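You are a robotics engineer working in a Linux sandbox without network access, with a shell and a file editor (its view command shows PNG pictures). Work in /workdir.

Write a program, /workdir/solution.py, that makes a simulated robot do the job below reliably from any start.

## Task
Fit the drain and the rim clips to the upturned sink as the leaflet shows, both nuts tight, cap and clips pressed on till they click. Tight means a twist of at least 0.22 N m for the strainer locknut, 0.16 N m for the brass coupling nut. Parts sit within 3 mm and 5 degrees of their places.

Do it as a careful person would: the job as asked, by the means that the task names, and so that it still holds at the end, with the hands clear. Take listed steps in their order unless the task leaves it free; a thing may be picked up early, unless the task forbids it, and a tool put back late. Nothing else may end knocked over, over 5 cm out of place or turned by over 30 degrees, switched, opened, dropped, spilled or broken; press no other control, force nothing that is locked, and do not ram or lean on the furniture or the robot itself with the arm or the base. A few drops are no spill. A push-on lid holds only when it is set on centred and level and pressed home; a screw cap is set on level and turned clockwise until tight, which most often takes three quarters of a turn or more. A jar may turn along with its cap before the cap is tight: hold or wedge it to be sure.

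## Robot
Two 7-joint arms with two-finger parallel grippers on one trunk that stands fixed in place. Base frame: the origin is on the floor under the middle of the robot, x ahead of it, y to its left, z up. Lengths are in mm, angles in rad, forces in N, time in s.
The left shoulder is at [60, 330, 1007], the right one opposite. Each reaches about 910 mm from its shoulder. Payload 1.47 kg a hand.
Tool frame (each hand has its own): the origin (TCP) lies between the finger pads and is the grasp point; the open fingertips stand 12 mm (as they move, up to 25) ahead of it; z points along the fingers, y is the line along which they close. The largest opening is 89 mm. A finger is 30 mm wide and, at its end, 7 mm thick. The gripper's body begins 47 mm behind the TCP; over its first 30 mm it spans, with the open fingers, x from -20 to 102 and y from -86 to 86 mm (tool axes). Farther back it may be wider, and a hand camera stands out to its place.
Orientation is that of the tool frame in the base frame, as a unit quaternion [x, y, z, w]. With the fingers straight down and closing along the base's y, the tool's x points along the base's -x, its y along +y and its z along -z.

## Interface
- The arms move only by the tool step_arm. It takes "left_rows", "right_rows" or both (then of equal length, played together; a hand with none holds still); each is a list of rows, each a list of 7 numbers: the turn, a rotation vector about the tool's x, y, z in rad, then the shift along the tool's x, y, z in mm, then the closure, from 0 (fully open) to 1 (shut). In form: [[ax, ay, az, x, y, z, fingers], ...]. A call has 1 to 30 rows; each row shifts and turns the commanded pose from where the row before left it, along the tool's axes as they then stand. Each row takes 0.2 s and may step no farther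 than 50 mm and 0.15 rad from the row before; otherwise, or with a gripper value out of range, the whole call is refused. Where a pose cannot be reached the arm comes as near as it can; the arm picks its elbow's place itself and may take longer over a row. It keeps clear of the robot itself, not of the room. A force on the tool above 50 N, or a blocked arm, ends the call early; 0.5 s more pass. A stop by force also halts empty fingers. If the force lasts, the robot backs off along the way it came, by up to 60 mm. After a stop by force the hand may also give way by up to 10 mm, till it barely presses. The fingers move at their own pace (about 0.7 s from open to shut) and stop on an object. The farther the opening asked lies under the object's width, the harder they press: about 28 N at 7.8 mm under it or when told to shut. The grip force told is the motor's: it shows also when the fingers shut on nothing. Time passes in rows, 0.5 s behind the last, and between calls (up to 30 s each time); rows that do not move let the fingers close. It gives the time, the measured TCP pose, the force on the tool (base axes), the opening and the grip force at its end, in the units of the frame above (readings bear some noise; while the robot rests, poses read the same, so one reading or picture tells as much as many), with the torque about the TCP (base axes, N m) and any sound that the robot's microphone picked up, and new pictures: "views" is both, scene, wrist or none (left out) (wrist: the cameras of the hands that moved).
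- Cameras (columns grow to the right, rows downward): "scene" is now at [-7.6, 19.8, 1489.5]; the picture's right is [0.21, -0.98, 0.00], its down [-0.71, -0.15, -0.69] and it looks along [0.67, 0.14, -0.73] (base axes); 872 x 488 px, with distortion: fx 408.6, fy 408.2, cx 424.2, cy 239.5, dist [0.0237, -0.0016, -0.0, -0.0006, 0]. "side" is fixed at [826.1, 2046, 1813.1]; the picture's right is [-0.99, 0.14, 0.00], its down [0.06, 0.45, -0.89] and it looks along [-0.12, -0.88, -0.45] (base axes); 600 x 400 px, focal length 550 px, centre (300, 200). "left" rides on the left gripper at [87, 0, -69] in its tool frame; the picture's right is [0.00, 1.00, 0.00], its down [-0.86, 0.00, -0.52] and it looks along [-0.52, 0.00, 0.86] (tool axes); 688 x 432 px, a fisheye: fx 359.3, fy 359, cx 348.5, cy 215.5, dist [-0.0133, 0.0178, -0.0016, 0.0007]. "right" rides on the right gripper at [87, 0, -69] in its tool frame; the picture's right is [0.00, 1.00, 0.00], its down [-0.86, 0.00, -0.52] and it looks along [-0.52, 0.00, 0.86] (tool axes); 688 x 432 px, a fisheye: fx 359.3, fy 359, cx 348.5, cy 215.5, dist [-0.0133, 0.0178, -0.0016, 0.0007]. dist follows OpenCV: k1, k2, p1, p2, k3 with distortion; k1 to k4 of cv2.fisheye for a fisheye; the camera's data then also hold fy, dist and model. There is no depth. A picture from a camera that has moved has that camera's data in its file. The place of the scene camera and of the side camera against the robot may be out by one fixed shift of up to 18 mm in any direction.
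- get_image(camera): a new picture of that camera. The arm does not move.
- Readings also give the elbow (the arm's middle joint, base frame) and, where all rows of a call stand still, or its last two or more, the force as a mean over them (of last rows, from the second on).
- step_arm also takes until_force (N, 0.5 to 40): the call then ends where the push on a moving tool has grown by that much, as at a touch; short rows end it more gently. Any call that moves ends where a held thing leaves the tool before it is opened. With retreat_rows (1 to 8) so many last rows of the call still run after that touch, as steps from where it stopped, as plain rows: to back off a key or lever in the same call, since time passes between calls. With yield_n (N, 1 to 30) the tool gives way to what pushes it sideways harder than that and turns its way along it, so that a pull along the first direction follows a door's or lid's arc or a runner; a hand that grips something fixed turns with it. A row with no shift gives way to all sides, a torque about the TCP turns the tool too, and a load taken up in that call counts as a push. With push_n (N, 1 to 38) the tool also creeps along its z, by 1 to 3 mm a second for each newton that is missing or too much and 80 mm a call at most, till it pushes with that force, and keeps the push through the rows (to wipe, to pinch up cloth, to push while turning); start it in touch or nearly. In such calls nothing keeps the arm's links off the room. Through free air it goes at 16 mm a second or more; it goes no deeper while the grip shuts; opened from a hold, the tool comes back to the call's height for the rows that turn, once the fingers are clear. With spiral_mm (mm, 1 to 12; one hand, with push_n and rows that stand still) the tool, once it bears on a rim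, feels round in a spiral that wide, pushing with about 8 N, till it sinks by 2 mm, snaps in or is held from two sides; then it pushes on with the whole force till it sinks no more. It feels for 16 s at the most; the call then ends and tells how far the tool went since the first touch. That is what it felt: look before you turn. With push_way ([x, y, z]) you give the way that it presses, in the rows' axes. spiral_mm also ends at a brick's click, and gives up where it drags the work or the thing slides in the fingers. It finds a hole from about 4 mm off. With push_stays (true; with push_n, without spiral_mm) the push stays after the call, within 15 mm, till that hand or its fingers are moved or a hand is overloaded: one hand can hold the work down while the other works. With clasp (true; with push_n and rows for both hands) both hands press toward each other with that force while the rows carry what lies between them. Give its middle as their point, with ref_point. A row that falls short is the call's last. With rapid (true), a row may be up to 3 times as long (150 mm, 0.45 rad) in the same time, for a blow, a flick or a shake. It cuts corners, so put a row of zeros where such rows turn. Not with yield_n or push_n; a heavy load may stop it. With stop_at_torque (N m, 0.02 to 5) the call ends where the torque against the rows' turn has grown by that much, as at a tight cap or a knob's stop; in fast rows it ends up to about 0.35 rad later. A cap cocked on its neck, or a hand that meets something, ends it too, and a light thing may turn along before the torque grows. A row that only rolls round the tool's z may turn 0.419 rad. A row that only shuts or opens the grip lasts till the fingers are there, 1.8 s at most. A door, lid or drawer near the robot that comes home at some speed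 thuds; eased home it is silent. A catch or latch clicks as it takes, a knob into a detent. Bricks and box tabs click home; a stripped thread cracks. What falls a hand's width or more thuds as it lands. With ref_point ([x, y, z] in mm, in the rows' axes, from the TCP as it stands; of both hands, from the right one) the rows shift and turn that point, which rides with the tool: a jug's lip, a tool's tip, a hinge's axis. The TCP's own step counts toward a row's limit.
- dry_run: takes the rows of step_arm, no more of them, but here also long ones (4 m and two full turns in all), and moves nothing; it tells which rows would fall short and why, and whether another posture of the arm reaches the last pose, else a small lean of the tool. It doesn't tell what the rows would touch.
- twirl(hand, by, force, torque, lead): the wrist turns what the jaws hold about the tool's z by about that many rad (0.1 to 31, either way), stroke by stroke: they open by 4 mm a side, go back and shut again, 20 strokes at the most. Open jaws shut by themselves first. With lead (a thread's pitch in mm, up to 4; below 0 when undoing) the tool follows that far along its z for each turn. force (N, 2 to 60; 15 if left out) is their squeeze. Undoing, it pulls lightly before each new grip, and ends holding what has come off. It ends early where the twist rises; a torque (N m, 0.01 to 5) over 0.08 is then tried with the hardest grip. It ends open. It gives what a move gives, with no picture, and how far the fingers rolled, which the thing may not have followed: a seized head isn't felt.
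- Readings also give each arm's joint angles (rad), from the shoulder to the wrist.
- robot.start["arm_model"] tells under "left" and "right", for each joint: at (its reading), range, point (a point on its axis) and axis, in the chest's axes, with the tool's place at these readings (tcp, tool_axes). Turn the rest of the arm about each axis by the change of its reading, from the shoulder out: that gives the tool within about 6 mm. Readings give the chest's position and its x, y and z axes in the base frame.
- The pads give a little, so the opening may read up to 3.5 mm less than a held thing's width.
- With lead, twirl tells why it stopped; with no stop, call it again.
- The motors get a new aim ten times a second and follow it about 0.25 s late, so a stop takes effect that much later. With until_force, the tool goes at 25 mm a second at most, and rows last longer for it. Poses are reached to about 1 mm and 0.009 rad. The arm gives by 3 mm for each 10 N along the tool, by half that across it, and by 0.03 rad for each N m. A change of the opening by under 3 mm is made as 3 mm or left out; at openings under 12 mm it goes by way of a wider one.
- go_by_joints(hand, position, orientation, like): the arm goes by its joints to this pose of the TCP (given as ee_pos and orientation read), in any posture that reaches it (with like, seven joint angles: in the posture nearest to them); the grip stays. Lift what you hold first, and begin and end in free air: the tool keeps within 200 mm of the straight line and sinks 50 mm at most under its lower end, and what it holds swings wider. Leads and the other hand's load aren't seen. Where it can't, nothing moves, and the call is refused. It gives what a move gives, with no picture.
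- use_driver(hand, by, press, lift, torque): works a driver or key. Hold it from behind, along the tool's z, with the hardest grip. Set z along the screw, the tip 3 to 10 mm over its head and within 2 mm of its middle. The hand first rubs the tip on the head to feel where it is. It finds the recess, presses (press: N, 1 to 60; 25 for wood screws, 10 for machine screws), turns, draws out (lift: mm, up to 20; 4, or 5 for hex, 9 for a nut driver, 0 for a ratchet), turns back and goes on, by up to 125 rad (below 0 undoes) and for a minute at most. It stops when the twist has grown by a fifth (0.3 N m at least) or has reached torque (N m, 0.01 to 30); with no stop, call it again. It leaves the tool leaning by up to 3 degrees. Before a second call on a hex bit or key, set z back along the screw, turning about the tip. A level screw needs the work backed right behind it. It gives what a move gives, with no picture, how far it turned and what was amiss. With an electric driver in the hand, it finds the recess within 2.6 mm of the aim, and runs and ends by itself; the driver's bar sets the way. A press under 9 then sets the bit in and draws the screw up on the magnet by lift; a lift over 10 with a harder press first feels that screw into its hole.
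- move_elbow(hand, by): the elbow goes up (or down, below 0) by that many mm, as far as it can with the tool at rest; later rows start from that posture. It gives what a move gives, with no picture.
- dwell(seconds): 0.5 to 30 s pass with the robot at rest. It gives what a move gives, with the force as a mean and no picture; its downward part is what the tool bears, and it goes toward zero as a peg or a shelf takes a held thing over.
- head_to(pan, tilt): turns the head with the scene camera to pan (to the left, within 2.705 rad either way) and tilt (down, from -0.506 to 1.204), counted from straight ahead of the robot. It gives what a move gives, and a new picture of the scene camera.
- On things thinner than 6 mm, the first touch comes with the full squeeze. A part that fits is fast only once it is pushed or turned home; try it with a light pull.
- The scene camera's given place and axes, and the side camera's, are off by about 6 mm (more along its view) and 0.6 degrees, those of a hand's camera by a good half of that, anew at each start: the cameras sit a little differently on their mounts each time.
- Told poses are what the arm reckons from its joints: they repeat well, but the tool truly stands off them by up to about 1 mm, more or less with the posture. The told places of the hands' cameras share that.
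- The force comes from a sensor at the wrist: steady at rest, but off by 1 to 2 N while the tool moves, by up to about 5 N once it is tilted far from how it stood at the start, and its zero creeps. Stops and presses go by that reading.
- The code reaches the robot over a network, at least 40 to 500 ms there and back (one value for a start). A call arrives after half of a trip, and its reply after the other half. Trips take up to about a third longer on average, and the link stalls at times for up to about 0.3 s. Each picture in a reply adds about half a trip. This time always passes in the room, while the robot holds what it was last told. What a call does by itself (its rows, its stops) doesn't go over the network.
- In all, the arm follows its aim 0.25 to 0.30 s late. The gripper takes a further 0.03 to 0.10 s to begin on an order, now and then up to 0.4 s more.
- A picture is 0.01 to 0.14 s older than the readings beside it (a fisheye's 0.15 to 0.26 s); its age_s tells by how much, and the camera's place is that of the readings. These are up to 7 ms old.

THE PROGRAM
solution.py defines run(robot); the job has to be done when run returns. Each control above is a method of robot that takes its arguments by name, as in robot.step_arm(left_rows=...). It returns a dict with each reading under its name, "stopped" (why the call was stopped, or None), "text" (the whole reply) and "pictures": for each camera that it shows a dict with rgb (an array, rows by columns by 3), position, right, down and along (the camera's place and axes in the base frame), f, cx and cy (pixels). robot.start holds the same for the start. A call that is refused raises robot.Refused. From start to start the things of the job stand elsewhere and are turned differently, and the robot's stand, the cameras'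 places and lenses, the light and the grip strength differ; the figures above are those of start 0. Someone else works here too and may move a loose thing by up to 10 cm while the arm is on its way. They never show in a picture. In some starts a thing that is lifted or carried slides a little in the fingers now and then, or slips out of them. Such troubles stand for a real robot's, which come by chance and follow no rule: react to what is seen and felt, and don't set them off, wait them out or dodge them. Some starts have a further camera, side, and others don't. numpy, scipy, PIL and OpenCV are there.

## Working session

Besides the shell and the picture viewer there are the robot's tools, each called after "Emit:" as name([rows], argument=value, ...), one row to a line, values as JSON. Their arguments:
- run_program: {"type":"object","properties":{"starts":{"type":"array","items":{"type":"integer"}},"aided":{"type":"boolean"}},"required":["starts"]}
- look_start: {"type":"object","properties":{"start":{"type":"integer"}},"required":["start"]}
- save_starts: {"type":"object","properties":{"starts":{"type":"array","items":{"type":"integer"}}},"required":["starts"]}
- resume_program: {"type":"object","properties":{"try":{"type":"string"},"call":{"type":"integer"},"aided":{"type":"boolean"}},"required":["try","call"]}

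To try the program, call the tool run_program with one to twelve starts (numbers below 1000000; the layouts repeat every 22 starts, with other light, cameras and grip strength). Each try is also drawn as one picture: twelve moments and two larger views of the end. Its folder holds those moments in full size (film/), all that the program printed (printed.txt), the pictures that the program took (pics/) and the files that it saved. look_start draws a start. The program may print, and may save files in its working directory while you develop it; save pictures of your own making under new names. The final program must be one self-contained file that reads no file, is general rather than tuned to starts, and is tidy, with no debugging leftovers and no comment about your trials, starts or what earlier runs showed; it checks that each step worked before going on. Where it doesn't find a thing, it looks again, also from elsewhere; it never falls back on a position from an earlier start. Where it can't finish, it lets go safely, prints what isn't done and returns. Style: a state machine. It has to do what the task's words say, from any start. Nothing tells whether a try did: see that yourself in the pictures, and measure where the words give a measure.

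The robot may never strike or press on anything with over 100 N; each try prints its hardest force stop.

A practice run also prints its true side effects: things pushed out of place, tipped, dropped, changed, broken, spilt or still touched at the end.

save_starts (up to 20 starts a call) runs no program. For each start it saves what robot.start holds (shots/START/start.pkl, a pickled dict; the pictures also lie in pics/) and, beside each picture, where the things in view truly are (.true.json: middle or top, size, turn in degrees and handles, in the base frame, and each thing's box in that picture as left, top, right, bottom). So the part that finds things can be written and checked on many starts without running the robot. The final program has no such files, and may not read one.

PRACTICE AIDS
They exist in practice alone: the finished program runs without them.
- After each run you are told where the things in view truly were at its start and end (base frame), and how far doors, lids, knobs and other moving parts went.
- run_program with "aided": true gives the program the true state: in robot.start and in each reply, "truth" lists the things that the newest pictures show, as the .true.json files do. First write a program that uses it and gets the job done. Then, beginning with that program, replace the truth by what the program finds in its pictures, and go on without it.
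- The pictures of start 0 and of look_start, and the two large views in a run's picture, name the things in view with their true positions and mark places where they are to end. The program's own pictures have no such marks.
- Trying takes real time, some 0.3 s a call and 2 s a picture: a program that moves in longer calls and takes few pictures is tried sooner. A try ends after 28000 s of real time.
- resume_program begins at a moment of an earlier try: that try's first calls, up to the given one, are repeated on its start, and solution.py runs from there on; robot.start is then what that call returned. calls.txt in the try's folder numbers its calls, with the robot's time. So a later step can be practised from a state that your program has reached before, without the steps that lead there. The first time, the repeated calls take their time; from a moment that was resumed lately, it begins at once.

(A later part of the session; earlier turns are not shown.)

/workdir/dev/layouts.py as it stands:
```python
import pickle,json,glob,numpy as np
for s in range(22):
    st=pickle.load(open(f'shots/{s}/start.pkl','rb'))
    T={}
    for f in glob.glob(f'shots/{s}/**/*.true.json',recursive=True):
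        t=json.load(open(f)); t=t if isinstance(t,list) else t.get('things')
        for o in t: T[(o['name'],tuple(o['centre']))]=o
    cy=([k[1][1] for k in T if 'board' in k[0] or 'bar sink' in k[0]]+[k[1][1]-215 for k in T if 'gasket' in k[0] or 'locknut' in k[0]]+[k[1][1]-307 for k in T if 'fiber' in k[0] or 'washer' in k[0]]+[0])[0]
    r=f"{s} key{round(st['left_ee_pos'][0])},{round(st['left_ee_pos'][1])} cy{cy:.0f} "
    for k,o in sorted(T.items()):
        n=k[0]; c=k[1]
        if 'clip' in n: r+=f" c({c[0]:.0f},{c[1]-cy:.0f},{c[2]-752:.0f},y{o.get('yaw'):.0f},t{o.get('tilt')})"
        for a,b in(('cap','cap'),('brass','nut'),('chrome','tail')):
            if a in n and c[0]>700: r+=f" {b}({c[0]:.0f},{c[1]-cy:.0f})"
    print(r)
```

```bash
cd /workdir; cat src/s2.py src/s3.py
```

```text
# ---------------------------------------------------------------- pictures

# Ranges of brightness, red over green and green over blue: logarithms, against the wood's.
COLOURS = {"black": ((-9, -0.55), (-0.4, 0.15), (-0.6, 0.15)),
           "red": ((-0.9, 0.4), (0.25, 9), (-0.3, 0.5)),
           "orange": ((-0.8, 0.8), (0.18, 9), (0.0, 9)),
           "brass": ((-1.0, 0.9), (-0.13, 0.18), (0.12, 9)),
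           "steel": ((-0.8, 9), (-0.35, -0.08), (-0.6, -0.15)),
           "slate": ((-1.0, 0.15), (-0.35, -0.08), (-0.6, -0.15)),
           "dim": ((-9, -0.25), (-0.4, 0.3), (-0.6, 0.5))}
SOFTNESS = (0.15, 0.06, 0.08)
BINS = 8    # edge directions told apart


class View:
    """One picture of a hand's fisheye camera, with the place it was taken from."""

    def __init__(self, picture, tool, gap, mount):
        self.picture, self.tool, self.gap = picture, tool, gap
        self.image = picture["rgb"].astype(np.float32)
        self.size = np.array(self.image.shape[1::-1])
        self.focal = np.array([picture["f"], picture.get("fy", picture["f"])])
        self.centre = np.array([picture["cx"], picture["cy"]])
        self.gripper = (Shape(finger_boxes(gap - 1) + finger_boxes(gap + 2) + [linkage_box(gap)]), tool)
        self.maps = {}
        self.set_mount(mount)

    def set_mount(self, mount):
        self.eye = apply(self.tool, CAMERA_PLACE + mount[:3])
        self.axes = self.tool[:3, :3] @ turn(mount[3:]) @ CAMERA_AXES

    def bend(self, angle):
        k, square = self.picture["dist"], angle ** 2
        return 1 + square * (k[0] + square * (k[1] + square * (k[2] + square * k[3])))

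    def project(self, points):
        local = (points - self.eye) @ self.axes
        radius = np.hypot(local[..., 0], local[..., 1]) + 1e-9
        angle = np.minimum(np.arctan2(radius, local[..., 2]), 1.5)
        return local[..., :2] * (angle * self.bend(angle) / radius)[..., None] * self.focal + self.centre

    def ray(self, pixel):
        offset = (pixel - self.centre) / self.focal
        angle = length(offset)
        for _ in range(4):
            angle = length(offset) / self.bend(angle)
        return self.axes @ np.append(unit(offset) * np.sin(angle), np.cos(angle))

    def sees(self, points, things):
        pixels = self.project(points)
        seen = ((pixels > 6) & (pixels < self.size - 7)).all(-1)
        for shape, at in [self.gripper, *things]:
            back = inverse(at)
            seen &= ~shape.hides(apply(back, self.eye), apply(back, points))
        return seen

    def outline(self, shape, at, others=()):
        """The points of a shape's outline that are in sight, and their tangents."""
        rows = shape.outline(apply(inverse(at), self.eye))
        points, tangents = apply(at, rows[:, :3]), rows[:, 3:] @ at[:3, :3].T
        seen = self.sees(points, [(shape, at), *others])
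        seen &= np.linalg.norm(np.cross(tangents, unit(points - self.eye)), axis=1) > 0.3
        return points[seen], tangents[seen]

    def patches(self, shape, at, others=()):
        """For each colour, the points that face the camera and should show it."""
        eye = apply(inverse(at), self.eye)
        for name, points in shape.colours.items():
            points = apply(at, points[shape.distance(points + unit(eye - points)) > 0.35])
            yield name, points[self.sees(points, [(shape, at), *others])]

    def normals(self, points, tangents):
        pixels = self.project(points)
        along = unit(self.project(points + 0.1 * tangents) - pixels)
        return pixels, along @ np.array([[0, -1], [1, 0]])

    def edges_near(self, points, tangents, width, rising=False):
        """The nearest clear edge across each point: its pixel, the normal and its contrast."""
        pixels, normals = self.normals(points, tangents)
        steps = np.arange(-width - 2, width + 2.01, 0.5)
        across = pixels[:, None] + steps[:, None] * normals[:, None]
        profile = 0
        for along in (-1, 0, 1):
            at = (across + along * normals[:, None, ::-1] * [-1, 1]).astype(np.float32)
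            profile = profile + cv2.remap(self.image, at[..., 0], at[..., 1], cv2.INTER_LINEAR) / 3
        slope = 2 * gaussian_filter1d(profile, 1.4, axis=1, order=1)
        slope = slope.mean(2) if rising else np.sqrt((slope ** 2).mean(2))
        before, here, after = slope[:, 3:-5], slope[:, 4:-4], slope[:, 5:-3]
        peaks = here * (here >= before) * (here >= after)
        best = np.arange(len(points)), (peaks * np.exp(-0.5 * (steps[4:-4] / width) ** 2)).argmax(1)
        curve = np.minimum(before[best] - 2 * here[best] + after[best], -1e-6)
        offset = steps[4 + best[1]] + 0.25 * np.clip((before[best] - after[best]) / curve, -2, 2)
        contrast = peaks[best] / np.sqrt(profile.mean(2)[best[0], best[1] + 4] + 12)
        return pixels + offset[:, None] * normals, normals, np.clip(contrast / 0.45 - 0.25, 0, 1)

    def colour(self, name):
        """For each pixel, how well it fits a colour."""
        if "tones" not in self.maps:
            red, green, blue = np.log(cv2.GaussianBlur(self.image, (0, 0), 0.8) + 12).transpose(2, 0, 1)
            tones = np.stack([(red + green + blue) / 3, red - green, green - blue], -1)
            warm = tones[(tones[..., 1] + tones[..., 2] > 0.3) & (tones[..., 0] > 4)]
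            self.maps["tones"] = tones - (np.median(warm, 0) if len(warm) else [4.7, 0.2, 0.25])
        if name not in self.maps:
            low, high = np.transpose(COLOURS[name])
            inside = np.minimum(self.maps["tones"] - low, high - self.maps["tones"]) / SOFTNESS
            self.maps[name] = np.clip(0.5 + 0.5 * inside, 0, 1).min(-1).astype(np.float32)
        return self.maps[name]

    def layers(self, scale):
        """Edge strength by direction, then the colours, in a picture shrunk by scale."""
        if scale not in self.maps:
            def shrink(image):
                return cv2.GaussianBlur(image, (0, 0), 0.6 * scale)[::scale, ::scale]
            down, right = np.gradient(np.log(shrink(self.image) + 25), axis=(0, 1))
            slopes = [np.sqrt(((right * np.cos(a) + down * np.sin(a)) ** 2).mean(2))
                      for a in np.arange(BINS) * np.pi / BINS]
            lines = [np.maximum(slopes[i] - slopes[i - BINS // 2], 0) for i in range(BINS)]
            lines = [cv2.GaussianBlur((s ** 2 / (s ** 2 + 0.04 ** 2)).astype(np.float32), (0, 0), 0.6)
                     for s in lines]
            self.maps[scale] = np.stack(lines + [shrink(self.colour(name)) for name in COLOURS])
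        return self.maps[scale]

    def slide(self, shape, at, reach, others=(), normal=Z, scale=None):
        """Moves a shape in a plane, by up to reach, to where it fits best: (score, pose)."""
        points, tangents = self.outline(shape, at, others)
        if len(points) < 12:
            return 0.0, at
        middle = points.mean(0)
        zoom = self.focal[0] / length(middle - self.eye)
        scale = scale or int(np.clip(round(zoom), 1, 3))
        half = int(np.ceil(reach * zoom / scale))
        if (scale, half) not in self.maps:
            padded = np.pad(self.layers(scale), ((0, 0), (half, half), (half, half)))
            self.maps[scale, half] = sliding_window_view(padded, (2 * half + 1,) * 2, (1, 2))
        windows = self.maps[scale, half]

        def total(layer, pixels):
            columns, rows = np.round(pixels / scale).astype(int).T
            return windows[layer, rows, columns].sum(0)
        pixels, normals = self.normals(points, tangents)
        bins = np.round(np.arctan2(normals[:, 1], normals[:, 0]) * BINS / np.pi).astype(int) % BINS
        score = total(bins, pixels) / (len(pixels) + 6)
        patches = [(BINS + list(COLOURS).index(name), self.project(spots))
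                   for name, spots in self.patches(shape, at, others) if len(spots)]
        if patches:
            score *= 0.3 + 0.7 * sum(total(*p) for p in patches) / sum(len(p[1]) for p in patches)
        row, column = np.unravel_index(score.argmax(), score.shape)
        ray = self.ray(self.project(middle) + scale * np.array([column - half, row - half]))
        target = self.eye + ray * ((middle - self.eye) @ normal) / (ray @ normal)
        return float(score.max()), shifted(at, target - middle)

    def support(self, shape, at, others=()):
        """How much of a shape's outline, and of its colour, the picture bears out."""
        points, tangents = self.outline(shape, at, others)
        if len(points) < 8:
            return 0.0, 0.0
        found, _, contrast = self.edges_near(points, tangents, 2.5)
        miss = np.linalg.norm(found - self.project(points), axis=1)
        slack = 0.9 + 0.25 * self.focal[0] / length(points.mean(0) - self.eye)
        tints = [self.colour(name)[tuple(np.round(self.project(spots)).astype(int).T[::-1])]
                 for name, spots in self.patches(shape, at, others) if len(spots)]
        return (float((contrast * np.exp(-0.5 * (miss / slack) ** 2)).sum() / (len(points) + 4)),
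                float(np.concatenate(tints).mean()) if tints else 1.0)

    def score(self, shape, at, others=()):
        edges, colour = self.support(shape, at, others)
        return edges * (0.3 + 0.7 * colour)


def descend(misses, state, spread, weights, scale):
    """Robust Gauss-Newton steps on a state that is expected near zero, within spread."""
    for _ in range(3):
        miss = misses(state)
        slopes = np.stack([(misses(state + 1e-3 * step) - miss) / 1e-3 for step in np.diag(spread)], 1)
        weighted = slopes.T * (weights / (1 + (miss / scale) ** 2))
        state = state - spread * np.linalg.solve(weighted @ slopes + np.eye(len(state)),
                                                 weighted @ miss + state / spread)
    return state


def find_mount(view):
    """How the camera sits on the hand, from where it sees the open fingers."""
    rows = finger_outline(view.gap)
    points, tangents = apply(view.tool, rows[:, :3]), rows[:, 3:] @ view.tool[:3, :3].T
    mount, spread = np.zeros(6), np.array([10, 10, 10, 0.008, 0.008, 0.008])
    for width in (26, 20, 12, 6, 3, 2):
        view.set_mount(mount)
        found, normals, contrast = view.edges_near(points, tangents, width, rising=True)

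        def misses(state):
            view.set_mount(state)
            return ((view.project(points) - found) * normals).sum(1)
        mount = descend(misses, mount, spread, 6 * contrast, max(0.5, width / 5))
    return mount


def refine(views, shape, start, spread, others=(), prior=None, pivot=None, axes=np.eye(3),
           rest=None, widths=(4, 3, 2, 2)):
    """Fits a shape's pose to the edges in some views.

    spread tells how far it may be from prior (or from start): along axes, in mm, and about
    them, in degrees. rest gives a pose's height over what carries it, which should be nil.
    """
    prior = start if prior is None else prior
    pivot = prior[:3, 3] if pivot is None else pivot
    spread = np.multiply(spread, [1, 1, 1, DEG, DEG, DEG])
    change = start @ inverse(prior)
    state = np.concatenate([(apply(change, pivot) - pivot) @ axes, turn_of(change) @ axes])

    def placed(state):
        return shifted(turned(prior, axes @ state[3:], pivot), axes @ state[:3])
    for width in widths:
        at, matches = placed(state), []
        for view in views:
            points, tangents = view.outline(shape, at, others)
            if len(points):
                matches.append((view, apply(inverse(at), points), *view.edges_near(points, tangents, width)))
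        if not matches:
            break

        def misses(state):
            at = placed(state)
            return np.concatenate([((view.project(apply(at, local)) - found) * normals).sum(1)
                                   for view, local, found, normals, _ in matches]
                                  + [[0.1 * rest(at) if rest else 0.0]])
        weights = np.concatenate([0.5 * match[-1] for match in matches] + [[600.0]])
        state = descend(misses, state, spread, weights, width / 3)
    return placed(state)


# ---------------------------------------------------------------- what is where

FOUND = 0.36    # the least score at which a fitted shape counts as seen
SURE = 0.55     # and where the edges of the sink could pass for it


@dataclass(eq=False)
class Part:
    kind: Kind
    at: np.ndarray
    score: float = 1.0
    tries: int = 0    # how often it had to be put back

    @property
    def middle(self):
        return apply(self.at, self.kind.middle)


def find_sink(views):
    """The sink's pose, wherever it stands on the bench, or None."""
    guesses = [view.slide(SINK, pose([x, y, BOARD_TOP], turn(yaw * DEG * Z)), 30, scale=2)
               for view, x, y, yaw in product(views, range(620, 830, 50), range(-150, 400, 50),
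                                              range(-9, 10, 3))]
    guesses.sort(key=lambda guess: -guess[0])
    fits = [refine(views, SINK, at, [9, 9, 0.01, 0.01, 0.01, 2], widths=(6, 4, 3, 2))
            for _, at in guesses[:8]]
    scores = [np.mean([view.score(SINK, at) for view in views]) for at in fits]
    return fits[np.argmax(scores)] if max(scores) > FOUND else None


class Scene:
    """The board, the sink with what has been fitted to it, and the loose parts."""

    def __init__(self, sink):
        self.board, self.sink = sink, sink
        self.fitted = []    # parts, with their poses in the sink's frame
        self.loose = []

    def assembly(self):
        return [(SINK, self.sink)] + [(p.kind.shape, self.sink @ p.at) for p in self.fitted]

    def ground(self, points):
        """The height of whatever would carry a part at these points."""
        local = np.clip(apply(inverse(self.board), points)[:, :2], GRID[0, 0], GRID[-1, -1])
        return GROUND[tuple(np.round(local - GRID[0, 0]).astype(int).T)]

    def height_over_ground(self, kind, at):
        points = apply(at, kind.skin)
        return (points[:, 2] - self.ground(points)).min()

    def settled(self, kind, place, axes):
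        at = pose(place - axes @ kind.middle, axes)
        return shifted(at, -self.height_over_ground(kind, at) * Z)

    def slope(self, kind, place):
        """The turn that lays a part against a step in the ground, if it lies by one."""
        around = circle(kind.radius, 0, 3)[:, :3]
        rise = self.ground(place + around) @ around * 2 / (around ** 2).sum()
        return unit(np.cross(rise, Z)) * np.arctan(min(0.85 * length(rise), 0.6))

    def sites(self, hand=None):
        """Places to search: on one hand's side of the sink or, with none, everywhere."""
        across = np.arange(165, 560, 30)
        rows = {"left": across, "right": -across}.get(hand, np.arange(-600, 601, 30))
        return apply(self.board, [(x, y, 0) for x in range(-180, 215, 30) for y in rows])

    def spot(self, view, kind, sites, tipped=True):
        """The likeliest poses of a part near some sites, best first."""
        guesses, others = [], self.assembly()
        tint = cv2.blur(view.colour(next(iter(kind.shape.colours))), (15, 15))
        tint = cv2.dilate(tint, np.ones((41, 41), np.uint8))
        tops = sites * [1, 1, 0] + (self.ground(sites) + kind.height / 2)[:, None] * Z
        for site in tops[view.sees(tops + Z * kind.height / 2, [])]:
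            if tint[tuple(view.project(site).astype(int)[::-1])] > 0.12:
                fits = [view.slide(kind.shape, self.settled(kind, site, axes), 20)
                        for axes in ways_to_lie(kind, tipped)]
                guesses += sorted(fits, key=lambda fit: -fit[0])[:2]
        guesses.sort(key=lambda guess: -guess[0])
        parts = [self.fit(view, kind, at, others) for score, at in guesses[:16] if score > 0.15]
        return distinct(parts, 18)

    def fit(self, view, kind, at, others, lean=0.3):
        """Fits a resting part to a view, letting it lean by some degrees."""
        for _ in range(2):
            ray = unit(apply(at, kind.middle) - view.eye)
            at = shifted(at, -ray * np.clip(self.height_over_ground(kind, at), -15, 15) / ray[2])
        at = view.slide(kind.shape, at, 4, others)[1]
        at = refine([view], kind.shape, at, [4, 4, 4, lean, lean, 8], others, pivot=apply(at, kind.middle),
                    rest=lambda at: self.height_over_ground(kind, at))
        return Part(kind, at, view.score(kind.shape, at, others))

    def study(self, view, part):
        """The pose of a part in a close view, however it lies, or None if it isn't there."""
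        kind, place = part.kind, part.middle
        others = self.assembly() + [(p.kind.shape, p.at) for p in self.loose if p is not part]
        slope = self.slope(kind, place)
        leans = [0 * slope] + ([slope] if length(slope) > 4 * DEG else [])
        parts = []
        for lean in leans:
            fits = [view.slide(kind.shape, self.settled(kind, place, turn(lean) @ axes), 12, others)
                    for axes in ways_to_lie(kind)]
            fits.sort(key=lambda fit: -fit[0])
            parts += [self.fit(view, kind, at, others, 8 if lean.any() else 0.3) for _, at in fits[:5]]
        best = max(parts, key=lambda found: found.score)
        return best if best.score > FOUND else None

    def survey(self, view, kinds, sites, tipped):
        """Renews the list of loose parts, as far as a view shows them."""
        others = self.assembly()
        self.loose = [p for p in self.loose if not view.sees(p.middle[None], others)[0]
                      or view.score(p.kind.shape, p.at, others) > 0.6 * FOUND]
        for kind in kinds:
            for part in self.spot(view, kind, sites, tipped)[:4 if kind is CLIP else 1]:
                rivals = [p for p in self.loose if overlap(p, part)]
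                if part.score > FOUND and all(outdoes(part, p) for p in rivals):
                    self.loose = [p for p in self.loose if p not in rivals] + [part]

    def sight(self, view, kind, home, doubt, others=()):
        """Corrects the sink's pose, known within doubt, by what a part goes onto. Tells if that is seen."""
        shape, pivot = landmark(kind, home[:3, 3]), apply(self.sink, home[:3, 3])
        before, at = self.sink, self.sink
        if doubt > 1.5:
            at = view.slide(shape, at, 2 * doubt, [*self.assembly(), *others], scale=1)[1]
        for widths in ((3, 2), (2, 2)):
            self.sink = at
            at = refine([view], shape, at, [doubt, doubt, 0.5, 0.01, 0.01, 0.01 if kind.is_round else 0.5],
                        [*self.assembly(), *others], before, pivot, widths=widths)
        seen = view.score(shape, at, [*self.assembly(), *others]) > FOUND
        self.sink = shifted(at, (before[2, 3] - at[2, 3]) * Z) if seen else before
        return seen

    def on_place(self, view, kind, home):
        """A part that sits on its place, however far down and however askew, or None."""
        others, place = self.assembly(), self.sink @ home
        upright = [shifted(place, rise * Z) for rise in spaced(0, kind.entry - kind.home, 2)]
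        askew = [shifted(turned(place, tilt * DEG * way, apply(place, kind.middle)), rise * Z)
                 for rise in spaced(0, kind.entry - kind.home + 6, 5)
                 for way in circle(1, 0, 0.8)[:, :3] for tilt in (14, 28)]
        for guesses, reach, spread in ((upright, 2.5, [1, 1, 4, 3, 3, 2]), (askew, 9, [5, 5, 4, 8, 8, 5])):
            fits = [(*view.slide(kind.shape, at, reach, others), at) for at in guesses]
            fits.sort(key=lambda fit: -fit[0])
            poses = [refine([view], kind.shape, start, spread, others, prior, apply(prior, kind.middle))
                     for _, start, prior in fits[:5]]
            best = max((Part(kind, at, view.score(kind.shape, at, others)) for at in poses),
                       key=lambda part: part.score)
            if best.score > SURE:
                return best
        return None


def overlap(part, other):
    return any(a.kind.shape.distance(apply(inverse(a.at) @ b.at, b.kind.skin)).min() < -0.5
               or length((a.middle - b.middle)[:2]) < 15 for a, b in ((part, other), (other, part)))


def outdoes(part, rival):
    """Of two fits in one place, a ring or a tube counts for more than a clip, whose edges are few."""
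    return part.kind is rival.kind or (part.score + 0.2 * part.kind.is_round
                                       > rival.score + 0.2 * rival.kind.is_round)


def ways_to_lie(kind, tipped=True):
    """The orientations in which a part can rest on level ground."""
    headings = [turn(yaw * DEG * Z) for yaw in range(0, 360, 15)]
    if not kind.is_round:
        return headings[:12] + [h @ turn(90 * DEG * axis) for h in headings for axis in (X, Y)]
    return [h @ turn(angle * DEG * X) for angle in (kind.rests if tipped else (0,))
            for h in (headings if angle == 90 else headings[:1])]


def distinct(parts, apart):
    """The best of those parts that claim the same place, best first."""
    kept = []
    for part in sorted(parts, key=lambda part: -part.score):
        if all(length((part.middle - other.middle)[:2]) > apart for other in kept):
            kept.append(part)
    return kept


def find_in_hand(view, kind, expected):
    """The pose of a held part, which may have slid or swung between the pads, or None."""
    axes, pads = view.tool[:3, :3], view.tool[:3, 3] + 10 * view.tool[:3, 2]
    sight = unit(apply(expected, kind.middle) - view.eye)

    def fit(start, spread):
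        at = refine([view], kind.shape, start, spread, prior=expected, pivot=pads, axes=axes)
        return Part(kind, at, view.score(kind.shape, at))
    firm = fit(view.slide(kind.shape, expected, 2.5, normal=Z, scale=1)[1], [1, 1, 1, 0.5, 0.5, 0.5])
    guesses = [view.slide(kind.shape, shifted(turned(expected, swing * DEG * axes[:, 1], pads), depth * sight),
                          12, normal=sight, scale=2)
               for swing, depth in product(range(-24, 25, 4), range(-9, 13, 3))]
    guesses.sort(key=lambda guess: -guess[0])
    slid = max((fit(at, [8, 1.5, 8, 1.5, 12, 1.5]) for _, at in guesses[:4]), key=lambda part: part.score)
    best = slid if slid.score > firm.score + 0.04 else firm
    return best if best.score > FOUND else None
```

```bash
cd /workdir; cat dev/lib.py dev/smoke.py dev/mk.sh; ls runs | tail -20; ls runs/013_start1; python3 dev/layouts.py
```

```text
import pickle,glob,time,sys
for n in sorted(glob.glob('/workdir/src/s[0-9].py')): exec(compile(open(n).read(),n,'exec'))
from PIL import Image
np.set_printoptions(precision=2, suppress=True, linewidth=200)
_m={}
def load(s,run='010'):
    D=pickle.load(open(f'/workdir/runs/{run}_start{s}/pics.pkl','rb')); M={}
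    for d in D:
        T=pose(d['p'],d['R'])
        if d['hand'] not in M: M[d['hand']]=find_mount(View(d['pic'],T,d['gap'],np.zeros(6)))
        d['mount']=M[d['hand']]; d['view']=View(d['pic'],T,d['gap'],M[d['hand']])
    return D
NAMES={'gasket':GASKET,'fiber':FIBRE,'locknut':LOCKNUT,'washer':WASHER,'chrome':TAILPIECE,'brass':BRASS_NUT,'cap':CAP,'clip':CLIP}
def kind_of(o):
    for k,v in NAMES.items():
        if k in o['name']: return v
def draw(view,items,at=None,half=60,k=3,others=(),text=''):
    c=view.project(np.asarray(at,float)); x0,y0=int(c[0]-half),int(c[1]-half)
    M=np.array([[k,0,-k*x0+(k-1)/2],[0,k,-k*y0+(k-1)/2]],float); n=int(2*half*k)
    im=cv2.warpAffine(view.picture['rgb'],M,(n,n),flags=cv2.INTER_CUBIC); im=(255*(im/255.)**0.8).astype(np.uint8)
    for (sh,T),col in zip(items,[(0,255,0),(255,0,255),(0,255,255),(255,255,0)]*9):
        P,_=view.outline(sh,T,list(others)+[i for i in items if i[1] is not T])
        for u in (view.project(P)-[x0,y0])*k+(k-1)/2: cv2.circle(im,tuple(np.round(u*16).astype(int)),14,col,-1,cv2.LINE_AA,4)
    im=im[::-1,::-1].copy(); cv2.putText(im,text,(3,12),0,0.42,(255,255,0),1); return im
def tile(ims,cols,out='/tmp/a.png'):
    h=max(i.shape[0] for i in ims); w=max(i.shape[1] for i in ims)
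    W=np.zeros((h*((len(ims)+cols-1)//cols),w*cols,3),np.uint8)
    for k,i in enumerate(ims): W[(k//cols)*h:(k//cols)*h+i.shape[0],(k%cols)*w:(k%cols)*w+i.shape[1]]=i
    Image.fromarray(W).save(out)
STARTS=(0,1,2,3,4,5,7,8,13,15,18,21)
def cy_of(D):
    return [o for o in D[0]['rep']['truth'] if 'bar sink' in o['name']][0]['centre'][1]
class FakeRobot:
    start=pickle.load(open('/workdir/shots/0/start.pkl','rb'))
def truth_things(s):
    import json
    T={}
    for f in glob.glob(f'/workdir/shots/{s}/pics/*.true.json'):
        j=json.load(open(f)); j=j['things'] if isinstance(j,dict) else j
        for o in j: T[o['name'],tuple(o['centre'])]=o
    return list(T.values())
def truth_scene(s):
    T=truth_things(s)
    cy=([o['centre'][1] for o in T if 'board' in o['name'] or 'bar sink' in o['name']]+[o['centre'][1]-215 for o in T if kind_of(o) in(GASKET,LOCKNUT)]+[o['centre'][1]-307 for o in T if kind_of(o) in(FIBRE,WASHER)])[0]
    S=Scene(pose([710,cy,752]))
    for k,c in((GASKET,(590,215)),(FIBRE,(590,307)),(LOCKNUT,(685,215)),(WASHER,(685,307)),(CAP,(590,-215)),(BRASS_NUT,(590,-307)),(TAILPIECE,(685,-215))):
        if not any(kind_of(o) is k for o in T): S.loose.append(Part(k,S.settled(k,np.array([c[0],c[1]+cy,760.]),np.eye(3))))
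    for o in T:
        k=kind_of(o)
        if not k: continue
        c=np.array(o['centre'],float); ax=np.eye(3)
        if k is CLIP:
            ax=turn(Z*o['yaw']*DEG)@turn(Y*np.pi/2)@turn(Z*np.pi/2) if o['tilt']>45 else np.eye(3)
            if o['tilt']>45 and c[2]<757: ax=turn(S.slope(k,c))@ax
        S.loose.append(Part(k,S.settled(k,c,ax)))
    return S
exec(open('/workdir/dev/lib.py').read())
class Fake:
    class Refused(Exception): pass
    def __init__(s,n):
        s.start=pickle.load(open(f'/workdir/shots/{n}/start.pkl','rb')); s.t=0; s.calls=0; s.minslack=1e9
        s.T={h:pose(s.start[h+'_ee_pos'],Rotation.from_quat(s.start[h+'_orientation']).as_matrix()) for h in('left','right')}; s.g={h:88.8 for h in s.T}; s.n=0
    def reply(s,stopped=None,text=''):
        s.calls+=1; r={'stopped':stopped,'text':text,'time_s':s.t}
        for h,T in s.T.items():
            r.update({h+'_ee_pos':T[:3,3],h+'_orientation':Rotation.from_matrix(T[:3,:3]).as_quat(),h+'_contact_force':[0,0,0],h+'_joint angles':[0]*7,h+'_finger_gap':s.g[h]})
        return r
    def go_by_joints(s,hand,position,orientation,like): s.T[hand]=pose(position,Rotation.from_quat(orientation).as_matrix()); s.t+=4; return s.reply()
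    def twirl(s,hand,**k): s.t+=100; s.T[hand]=shifted(s.T[hand],-Z*0); return s.reply('torque')
    def step_arm(s,left_rows=None,right_rows=None,ref_point=(0,0,0),rapid=False,**k):
        h='left' if left_rows else 'right'; rows=left_rows or right_rows; assert 1<=len(rows)<=30; import json; json.dumps([rows,k,list(ref_point)]); a=J.arms[h]
        for r in rows:
            st=pose(np.add(r[3:6],ref_point),turn(r[:3]))@pose(-np.array(ref_point,float)); m=3 if rapid else 1
            assert length(st[:3,3])<=50*m and length(r[:3])<=0.15*m,(r,J.name); s.T[h]=s.T[h]@st; s.t+=0.2
            sl=a.slack(s.T[h])
            if sl<0: print('   slack %.0f'%sl,J.name,J.step.kind.name if J.steps else '')
            if J.name in('carry','search','approach','set_down','finish','plan') and J.scene.loose:
                pass
        s.t+=0.65; g=88.8*(1-rows[-1][6]); s.g[h]=g if not s.width or g>s.width else s.width
        if 'stop_at_torque' in k: s.n+=1; return s.reply('torque' if s.n>8 or J.name=='wind_locknut' else None)
        return s.reply(text='heard: snap' if 'push_n' in k and J.name=='press_home' else '')
    width=0
for n in eval(sys.argv[1]):
    TS=truth_scene(n); F=Fake(n); J=Job(F); t0=time.time()
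    Arm.look=lambda s: (s.wait(),type('V',(),{'tool':s.at}))[1]
    find_sink=lambda v: TS.sink
    def survey(s,view,kinds,sites,tipped):
        for p in TS.loose:
            if p.kind in kinds and min(np.linalg.norm(sites[:,:2]-p.middle[:2],axis=1))<30 and p not in s.loose and not getattr(p,'seen',0): s.loose.append(p); p.seen=1
    Scene.survey=survey; Scene.study=lambda s,v,p:p; Scene.sight=lambda *a:True
    Scene.on_place=lambda s,v,k,h:Part(k,shifted(s.sink@h,Z*(0 if J.step.fast or k in(WASHER,FIBRE) else 3)))
    find_in_hand=lambda v,k,e:Part(k,e)
    if not hasattr(Arm,'oshut'): Arm.oshut=Arm.shut; Arm.olet=Arm.let_go; Arm.ofeel=Arm.feel
    def shut(s,w): F.width=w; s.oshut(w)
    def let(s,g): F.width=0; s.olet(g)
    def feel(s,goal,force=4):
        if J.name=='press_ring': goal=shifted(goal,3*Z)
        return s.ofeel(goal,force)
    Arm.shut,Arm.let_go,Arm.feel=shut,let,feel; Arm.press=lambda s,f,d:-Z
    state=J.locate; log=[]
    while state:
        J.name=state.__name__; log.append('%s %.0f'%(J.name,F.t))
        try: state=state()
        except Trouble as e: state=J.after(e,state)
    if len(sys.argv)>2: print(', '.join(log))
    print(n,'sim %.0f calls %d cpu %.0f'%(F.t,F.calls,time.time()-t0),flush=True)
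#!/bin/sh
cd /workdir; cat src/s[0-9].py "$@" > solution.py; python3 -m py_compile solution.py && wc -l solution.py
010_start13
010_start15
010_start18
010_start2
010_start21
010_start3
010_start4
010_start5
010_start7
010_start8
011_start8
012_start0
013_start0
013_start1
013_start13
013_start18
013_start3
013_start5
013_start7
013_start8
calls.txt
film
film.png
looks.pkl
pics
printed.txt
solution.py
0 key367,375 cy130  tail(764,-208) c(570,432,7,y90,t73) c(705,-422,7,y-113,t90) c(765,-264,7,y110,t90) c(779,295,7,y-31,t90)
1 key379,378 cy130  c(669,410,7,y-41,t90) c(686,382,7,y148,t90) c(762,-246,7,y-154,t90) c(763,-349,7,y-35,t90)
2 key347,306 cy130  tail(770,-292) c(677,-408,7,y-16,t90) c(703,-308,7,y124,t90) c(750,296,7,y-44,t90) c(762,249,7,y12,t90)
3 key385,257 cy80  cap(769,-194) c(555,424,7,y132,t90) c(737,394,7,y35,t90) c(756,-257,7,y154,t90) c(762,-369,7,y80,t90)
4 key367,282 cy130  nut(761,-290) c(594,440,2,y90,t91) c(638,407,7,y108,t90) c(662,-388,7,y-91,t90) c(781,-231,7,y-54,t90)
5 key419,491 cy180  tail(736,-218) c(627,-420,7,y-170,t90) c(630,408,7,y7,t90) c(745,325,7,y23,t90) c(753,-273,7,y128,t90)
6 key357,294 cy130  tail(746,-328) c(537,-252,0,y176,t74) c(605,424,7,y88,t90) c(737,316,7,y149,t90) c(756,-269,7,y50,t90)
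7 key332,323 cy130  tail(761,-245) c(685,-307,21,y-90,t0) c(698,431,7,y101,t90) c(732,296,7,y-159,t90) c(751,-344,7,y168,t90)
8 key379,264 cy80  tail(738,-255) c(561,-417,7,y-4,t90) c(647,380,7,y-51,t90) c(704,371,7,y-147,t90) c(735,-180,7,y138,t90)
9 key293,656 cy80  tail(739,-256) c(633,-380,7,y-88,t90) c(685,-307,21,y-90,t0) c(757,173,7,y-43,t90) c(786,305,7,y-11,t90)
10 key387,253 cy80  nut(774,-240) c(531,391,0,y177,t74) c(591,403,7,y-17,t90) c(692,-394,7,y170,t90) c(714,-323,7,y-130,t90)
11 key328,213 cy80  tail(762,-275) cap(763,-194) c(654,-398,7,y-144,t90) c(678,388,7,y-22,t90) c(685,-307,21,y-90,t0) c(728,423,7,y137,t90)
12 key404,344 cy80  tail(752,-258) c(594,417,7,y15,t90) c(636,-443,1,y-90,t105) c(702,-290,7,y-162,t90) c(748,234,7,y-179,t90)
13 key388,254 cy80  tail(762,-321) c(659,-393,7,y-5,t90) c(751,-217,7,y-47,t90) c(768,202,7,y-10,t90) c(768,276,7,y157,t90)
14 key385,258 cy130  nut(768,-208) c(707,-288,7,y-123,t90) c(742,-361,7,y18,t90) c(742,195,7,y42,t90) c(747,378,7,y106,t90)
15 key479,416 cy130  cap(746,-303) c(559,410,7,y-88,t90) c(628,-378,7,y114,t90) c(685,-307,21,y-90,t0) c(754,206,7,y-178,t90)
16 key358,294 cy130  tail(751,-197) c(636,-411,7,y-145,t90) c(647,365,7,y-172,t90) c(729,-253,7,y77,t90) c(780,173,7,y-87,t90)
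17 key407,275 cy80  tail(733,-208) cap(782,-290) c(572,432,7,y75,t90) c(710,-267,7,y-112,t90) c(745,-387,7,y78,t90) c(745,298,7,y-165,t90)
18 key485,442 cy130  tail(719,-195) cap(782,-190) c(534,-341,0,y-173,t74) c(627,446,0,y90,t109) c(693,424,7,y129,t90) c(731,-286,7,y-41,t90)
19 key298,653 cy80  tail(755,-230) cap(764,-298) c(685,-307,21,y-90,t0) c(695,-393,7,y21,t90) c(757,411,7,y-12,t90) c(778,228,7,y3,t90)
20 key307,243 cy130  tail(752,-307) c(548,-446,0,y-90,t109) c(630,402,7,y-5,t90) c(735,428,7,y103,t90) c(752,-197,7,y127,t90)
21 key417,362 cy130  nut(781,-242) c(552,-384,7,y149,t90) c(705,-285,7,y-124,t90) c(714,360,7,y-28,t90) c(730,442,1,y90,t112)
```

```bash
cd /workdir; grep -n "" runs/013_start1/printed.txt | cut -c1-200 | sed -n 1,215p
```

```text
1:0 locate
2:   look 0 l [ 625.   130.3 1025.4] 0/31/0
3:8 begin
4:8 search
5:   look 1 l [ 617.2  397.4 1025.2] 0/31/0
6:   survey rubber [589.  345.8] 0.90; fibre  [588.4 437.8] 0.93; locknu [683.9 345.8] 0.82; flange [683.7 437.8] 0.73; rim cl [667.6 540.8] 0.82; rim cl [684.1 512.7] 0.79
7:14 plan
8:14 approach left 0/0/0 w 8.5 c 0.0 
9:   look 2 l [588.7 319.8 845.6] 0/0/0
10:   study rubber gasket [589.5 345.1 762. ] sl 0 sc 0.83 err [-0.5  0.1  0. ] tilt 0
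11:31 grasp
12:   feel left 0.0 [589.4 319.5 785.8] f [-0.1  0.2 -0.3]  
13:   shut 8.5 8.4
14:39 carry
15:   look 3 l [641.7 136.4 939.5] -31/0/0
16:   in hand rubber gasket [654.9 158.8 915.3] sl 1 sc 0.77 err [-0.1  0.8  0.3] tilt 0 slid [-0.3 -0.2  0.1] [ 0.3 -0.2 -0. ]
17:   sight True [709.9 129.9 752. ] -1.2 [[710.0, 130.0, 824.0]]
18:45 align
19:   look 4 l [695.9 107.3 927.3] -31/0/0
20:   in hand rubber gasket [708.9 129.8 902.8] sl 0 sc 0.78 err [-0.1  0.8 -0.2] tilt 1 slid [-0.3 -0.1  0.2] [ 0.2 -0.2 -0. ]
21:   sight True [710.3 130.  752. ] -1.2 [[710.0, 130.0, 824.0]]
22:50 insert
23:53 release
24:57 inspect
25:   look 5 l [710.5 129.8 930. ] -16/0/0
26:   on_place rubber gasket [709.8 130.3 873.7] sl 2 sc 0.81 err [-0.2  0.3 -0.3] tilt 3
27:60 press_ring
28:   feel left 23.4 [710.6 130.7 898.3] f [-0.6  0.7  0.8]  
29:   push 15 [ -0.  -0. -10.] [710.4 130.1 895. ] f [-6.8  2.2 14. ] gap 54.3 clicks 0
30:   > 71.5  stopped in row 7 (left hand): the held thing left the tool; the commanded pose is now the measured one
31:   push 26 [ -0.  -0. -10.] [710.3 130.  878.7] f [-1.   0.9  0.8] gap 50.7 clicks 0
32:75 inspect
33:   look 6 l [710.3 129.8 929.7] -16/0/0
34:   on_place rubber gasket [710.1 130.2 853.2] sl 1 sc 0.81 err [ 0.1  0.2 -0.8] tilt 0
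35:rubber gasket fitted
36:78 begin
37:78 plan
38:78 approach left 15/0/0 w 60 c 0.0 
39:   look 7 l [588.5 437.8 837.3] 15/0/0
40:   study fibre ring [589.5 437.3 761.1] sl 0 sc 0.64 err [-0.5  0.3  0.1] tilt 0
41:83 grasp
42:   feel left 0.0 [589.2 436.1 778.9] f [-0.2  0.2 -0.1]  
43:   shut 60 59.3
44:92 carry
45:   look 8 l [652.2 146.7 931.4] -16/0/0
46:   in hand fibre ring [653.1 146.4 914. ] sl 1 sc 0.59 err [0.1 0.4 0. ] tilt 1 slid [ 0.4  0.  -0.7] [-0.4 -0.5 -0. ]
47:   sight True [710.3 130.  752. ] -1.2 [[711.0, 130.0, 824.0]]
48:97 align
49:   look 9 l [709.2 130.  918.3] -16/0/0
50:   in hand fibre ring [710.4 129.7 901.2] sl 0 sc 0.55 err [-0.6  0.7  0.2] tilt 1 slid [ 0.1  0.1 -0.3] [-0.2  0.  -0. ]
51:   sight True [710.9 129.8 752. ] -1.2 [[711.0, 130.0, 824.0]]
52:103 insert
53:   feel left 3.3 [710.  129.8 876.1] f [-0.1  0.1  0.2] part [711.1 129.5 106. ]
54:109 release
55:113 inspect
56:   look 10 l [710.8 129.7 934. ] -16/0/0
57:   on_place fibre ring [710.6 129.8 856.5] sl 1 sc 0.70 err [-0.4  0.8 -0.5] tilt 0
58:fibre ring fitted
59:116 begin
60:116 plan
61:116 approach left -2/0/0 w 59 c 0.0 
62:   look 11 l [683.9 346.5 843.7] -2/0/0
63:   study locknut [684.9 345.5 766.9] sl 0 sc 0.63 err [-0.1  0.5  0.9] tilt 0
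64:123 grasp
65:   feel left 0.0 [685.2 345.3 782.8] f [0.  0.1 0. ]  
66:   shut 59 59.3
67:131 carry
68:   look 12 l [653.7 146.7 935.1] -16/0/0
69:   in hand locknut [653.9 146.7 919.3] sl 0 sc 0.67 err [-0.1  0.7  0.3] tilt 1 slid [ 0.3 -0.   0. ] [ 0.1 -0.4 -0. ]
70:   sight True [710.7 130.2 752. ] -1.2 [[711.0, 130.0, 824.0]]
71:137 align
72:   look 13 l [710.7 130.8 923.8] -16/0/0
73:   in hand locknut [710.7 130.9 907.7] sl 0 sc 0.60 err [-0.3 -0.1 -0.3] tilt 1 slid [-0.2 -0.   0.3] [ 0.1 -0.2  0. ]
74:   sight True [710.7 130.  752. ] -1.2 [[711.0, 130.0, 824.0]]
75:143 insert
76:   feel left 11.4 [710.2 130.  890.1] f [0.3 0.6 0.6] part [710.4 130.  115.3]
77:148 release
78:152 inspect
79:   look 14 l [709.8 130.4 940.6] -16/0/0
80:   on_place locknut [710.3 130.  874.1] sl 1 sc 0.84 err [0.3 0.  0.1] tilt 0
81:156 wind_locknut
82:   feel left 0.0 [710.6 129.4 891.2] f [0.3 0.1 0.1]  
83:   shut 59.00000000000001 59.3
84:   > 272.7  the twist at the wrist rose to the torque asked for
85:   shut 59.00000000000001 58.3
86:   > 275.6  stopped in row 2 (left hand): the torque grew by the amount asked; the commanded pose is now the measured one
87:280 inspect
88:   look 15 l [711.1 129.6 941.3] -16/0/0
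89:   on_place locknut [710.8 130.  866.6] sl 3 sc 0.79 err [ 0.8 -0.   1.6] tilt 0
90:locknut fitted
91:283 begin
92:283 plan
93:283 approach left 15/0/0 w 33 c 0.0 
94:   look 16 l [681.  437.7 849. ] 15/0/0
95:   study flanged washer [684.6 437.3 766. ] sl 0 sc 0.87 err [-0.4  0.3 -0. ] tilt 0
96:287 grasp
97:   feel left 0.0 [684.8 437.2 788.7] f [-0.2 -0.1  0. ]  
98:   shut 33 31.9
99:296 carry
100:   look 17 l [658.  145.  942.6] -16/0/0
101:   in hand flanged washer [657.4 145.2 919.2] sl 0 sc 0.72 err [-0.6  0.2  0.2] tilt 0 slid [-0.5  0.   0.2] [-0.  -0.2 -0. ]
102:   sight True [710.  130.2 752. ] -1.2 [[710.0, 130.0, 824.0]]
103:302 align
104:   look 18 l [710.6 130.  930.3] -16/0/0
105:   in hand flanged washer [709.8 130.3 906.8] sl 0 sc 0.70 err [-1.2  0.3 -0.2] tilt 0 slid [-0.2 -0.   0.1] [ 0.  -0.2  0. ]
106:   sight True [709.7 130.3 752. ] -1.2 [[710.0, 130.0, 824.0]]
107:308 insert
108:   feel left 0.0 [710.6 130.1 923.1] f [0.3 0.2 1.4] part [709.8 130.4 141.6]
109:310 release
110:315 inspect
111:   look 19 l [710.  130.2 983.5] -16/0/0
112:   on_place flanged washer [710.7 130.1 901.4] sl 0 sc 0.78 err [0.7 0.1 1.4] tilt 0
113:flanged washer fitted
114:318 begin
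115:318 search
116:   look 20 r [ 606.1 -141.9 1024.5] 0/31/0
117:   survey rim cl [667.6 540.8] 0.82; rim cl [684.1 512.7] 0.79; tailpi [686.1 -83.6] 0.51; coupli [ 590.8 -175.6] 0.77; cap [591.1 -83.8] 0.53; rim cl [ 763.9 -114. ] 0.80; rim cl [ 763.9 -217.3] 
118:325 plan
119:325 approach right 27/60/0 w 38 c 0.0 
120:   look 21 r [ 652.5 -100.9  856.3] 27/60/0
121:   study tailpiece [684.8 -83.6 789.5] sl 0 sc 0.87 err [-0.2  1.4  0.5] tilt 0
122:341 grasp
123:   feel left 0.0 [673.7 -86.9 811.3] f [ 0.6 -0.8  0.2]  
124:   shut 38 37.6
125:350 carry
126:   look 22 r [616.4  78.9 980.7] 29/60/0
127:   in hand tailpiece [626.7  84.6 959.5] sl 0 sc 0.54 err [-1.3  1.6  0.5] tilt 0 slid [ 0.6 -0.1 -0.1] [0.1 0.4 0.2]
128:   sight True [709.9 131.8 752. ] -1.2 [[710.0, 130.0, 824.0]]
129:356 align
130:   look 23 r [699.8 125.7 967.7] 29/59/0
131:   in hand tailpiece [710.1 131.2 946.3] sl 0 sc 0.89 err [-0.9  1.2  1.3] tilt 1 slid [-0.2  0.2  0.1] [-0.2 -0.1 -0.3]
132:   sight True [709.7 131.7 752. ] -1.2 [[710.0, 130.0, 824.0]]
133:362 insert
134:   feel left 9.7 [699.9 125.5 965.1] f [ 1.1 -0.3  0.7] part [710.1 131.1 154.2]
135:   press 19 7.2 [ -2.1  -1.7 -27.8] [700.  125.4 957.9] clicks 0
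136:374 release
137:378 inspect
138:   look 24 r [ 676.8  113.9 1002.8] 29/60/0
139:   on_place tailpiece [709.3 131.4 936.4] sl 0 sc 0.91 err [-0.7  1.4  1.4] tilt 0
140:tailpiece fitted
141:381 begin
142:381 plan
143:381 approach right 24/60/0 w 54.5 c 0.0 
144:   look 25 r [ 556.6 -190.5  822.9] 24/60/0
145:   study coupling nut [ 589.9 -175.6  760.5] sl 0 sc 0.82 err [-0.1  1.4  0.5] tilt 0
146:386 grasp
147:   feel left 0.0 [ 578.4 -178.6  777.1] f [ 0.8 -0.5 -0.2]  
148:   shut 54.5 54.0
149:395 carry
150:   look 26 r [ 642.2   94.7 1013.7] 29/60/0
151:   in hand coupling nut [652.8 100.6 996.6] sl 3 sc 0.82 err [-1.2  1.6  0.6] tilt 0 slid [-0.  -0.1  0.3] [0.3 3.3 0.5]
152:   sight True [709.9 131.7 752. ] -1.2 [[710.0, 130.0, 824.0]]
153:401 align
154:   look 27 r [ 699.8  126.2 1003. ] 29/56/-1
155:   in hand coupling nut [709.6 131.4 985.1] sl 0 sc 0.80 err [-0.4  1.4  0.1] tilt 3 slid [-0.1 -0.1  0.1] [0.  0.1 0.1]
156:   sight True [709.3 131.1 752. ] -1.2 [[710.0, 130.0, 824.0]]
157:408 insert
158:   feel left 11.5 [700.1 126.3 922.6] f [ 0.2 -0.7  0. ] part [709.9 131.5 144.2]
159:414 release
160:419 inspect
161:   look 28 l [671.8 140.6 956.9] -16/60/0
162:   on_place coupling nut [709.4 130.7 904.5] sl 1 sc 0.69 err [-0.6  0.7  0.5] tilt 0
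163:433 wind_nut
164:   feel left 0.0 [697.5 133.3 914.3] f [ 0.8  2.2 -0.6]  
165:!! coupling nut, wind_nut: the fingers did not get hold of it
166:555 recover
167:558 inspect
168:   look 29 l [673.  141.8 955.9] -16/60/0
169:   on_place coupling nut [707.9 130.1 896.6] sl 2 sc 0.65 err [-1.1  0.1  0.6] tilt 0
170:564 wind_nut
171:   feel left 0.0 [696.5 133.9 905. ] f [ 0.6  2.2 -0.8]  
172:   > 587.3  stopped in row 9 (left hand): the torque grew by the amount asked; the commanded pose is now the measured one
173:   > 593.3  stopped in row 4 (left hand): the torque grew by the amount asked; the commanded pose is now the measured one
174:598 inspect
175:   look 30 l [673.8 140.4 956.9] -16/60/0
176:   on_place coupling nut [707.9 131.6 895.7] sl 1 sc 0.69 err [-1.1  0.6  0.7] tilt 0
177:coupling nut fitted
178:601 begin
179:601 search
180:   look 31 r [ 605.9 -143.  1025.3] 0/31/0
181:   survey rim cl [667.6 540.8] 0.82; rim cl [684.1 512.7] 0.79; cap [590.2 -83.9] 0.58; rim cl [ 762.7 -114.1] 0.81; rim cl [ 762.9 -217.4] 0.80; rim cl [ 499.  -134.5] 0.40
182:616 plan
183:616 approach right 4/60/0 w 44.6 c 0.1 
184:   look 32 r [554.3 -86.7 823. ] 4/60/0
185:   study cap [589.2 -83.8 760.6] sl 0 sc 0.81 err [-0.8  1.2  0.6] tilt 0
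186:   look 33 r [ 563.9 -109.1  822.9] 45/60/0
187:   study cap [589.3 -85.  760.5] sl 0 sc 0.85 err [-0.7 -0.   0.5] tilt 0
188:   look 34 r [553.4 -83.6 822.7] -2/60/0
189:   study cap [589.8 -84.  760.5] sl 0 sc 0.82 err [-0.2  1.   0.5] tilt 0
190:   look 35 r [ 564.2 -109.8  823.1] 45/60/0
191:   study cap [589.4 -85.  760.5] sl 0 sc 0.83 err [-0.6 -0.   0.5] tilt 0
192:!! cap, approach: its pose is not clear
193:642 recover
194:646 plan
195:646 approach right -2/60/0 w 44.6 c 0.1 
196:   look 36 r [553.5 -83.8 822.6] -2/60/0
197:   study cap [589.5 -84.  760.4] sl 0 sc 0.80 err [-0.5  1.   0.4] tilt 0
198:650 grasp
199:   feel left 0.0 [579.4 -82.9 777.4] f [ 0.3 -0.5 -0.1]  
200:   shut 44.6 44.8
201:658 carry
202:   look 37 r [ 642.1   96.2 1013.6] 29/60/0
203:   in hand cap [651.2 101.2 996.2] sl 0 sc 0.78 err [-0.8  0.2 -0.8] tilt 0 slid [-0.   0.   0.1] [-0.  0.  0.]
204:   sight True [709.  132.5 752. ] -1.2 [[709.0, 131.0, 824.0]]
205:666 align
206:   look 38 r [ 698.9  129.4 1002.1] 29/60/0
207:   in hand cap [707.9 134.2 984.5] sl 0 sc 0.77 err [-0.1  0.2 -0.5] tilt 0 slid [-0.2 -0.   0. ] [ 0. -0.  0.]
208:   sight False [709.  132.5 752. ] -1.2 [[709.0, 131.0, 824.0]]
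209:672 insert
210:   feel left 11.8 [699.1 128.2 997.1] f [ 0.3 -0.7 -0.2] part [708.3 133.  219. ]
211:   feel left 13.6 [699.9 128.  997.3] f [ 0.4 -0.4 -0.1] part [709.1 132.8 219.2]
212:   feel left 14.7 [700.8 129.2 998.4] f [ 0.2 -0.4  0.8] part [710.  134.1 220.3]
213:   feel left 14.6 [700.  129.  998.2] f [-0.1 -0.4 -0.2] part [709.2 133.9 220.1]
214:   feel left 14.1 [698.5 127.3 997.5] f [ 0.5 -0.4  0.2] part [707.7 132.2 219.4]
215:   feel left 3.2 [699.7 126.4 987. ] f [ 0.3 -0.3  0.9] part [708.9 131.3 208.9]
```

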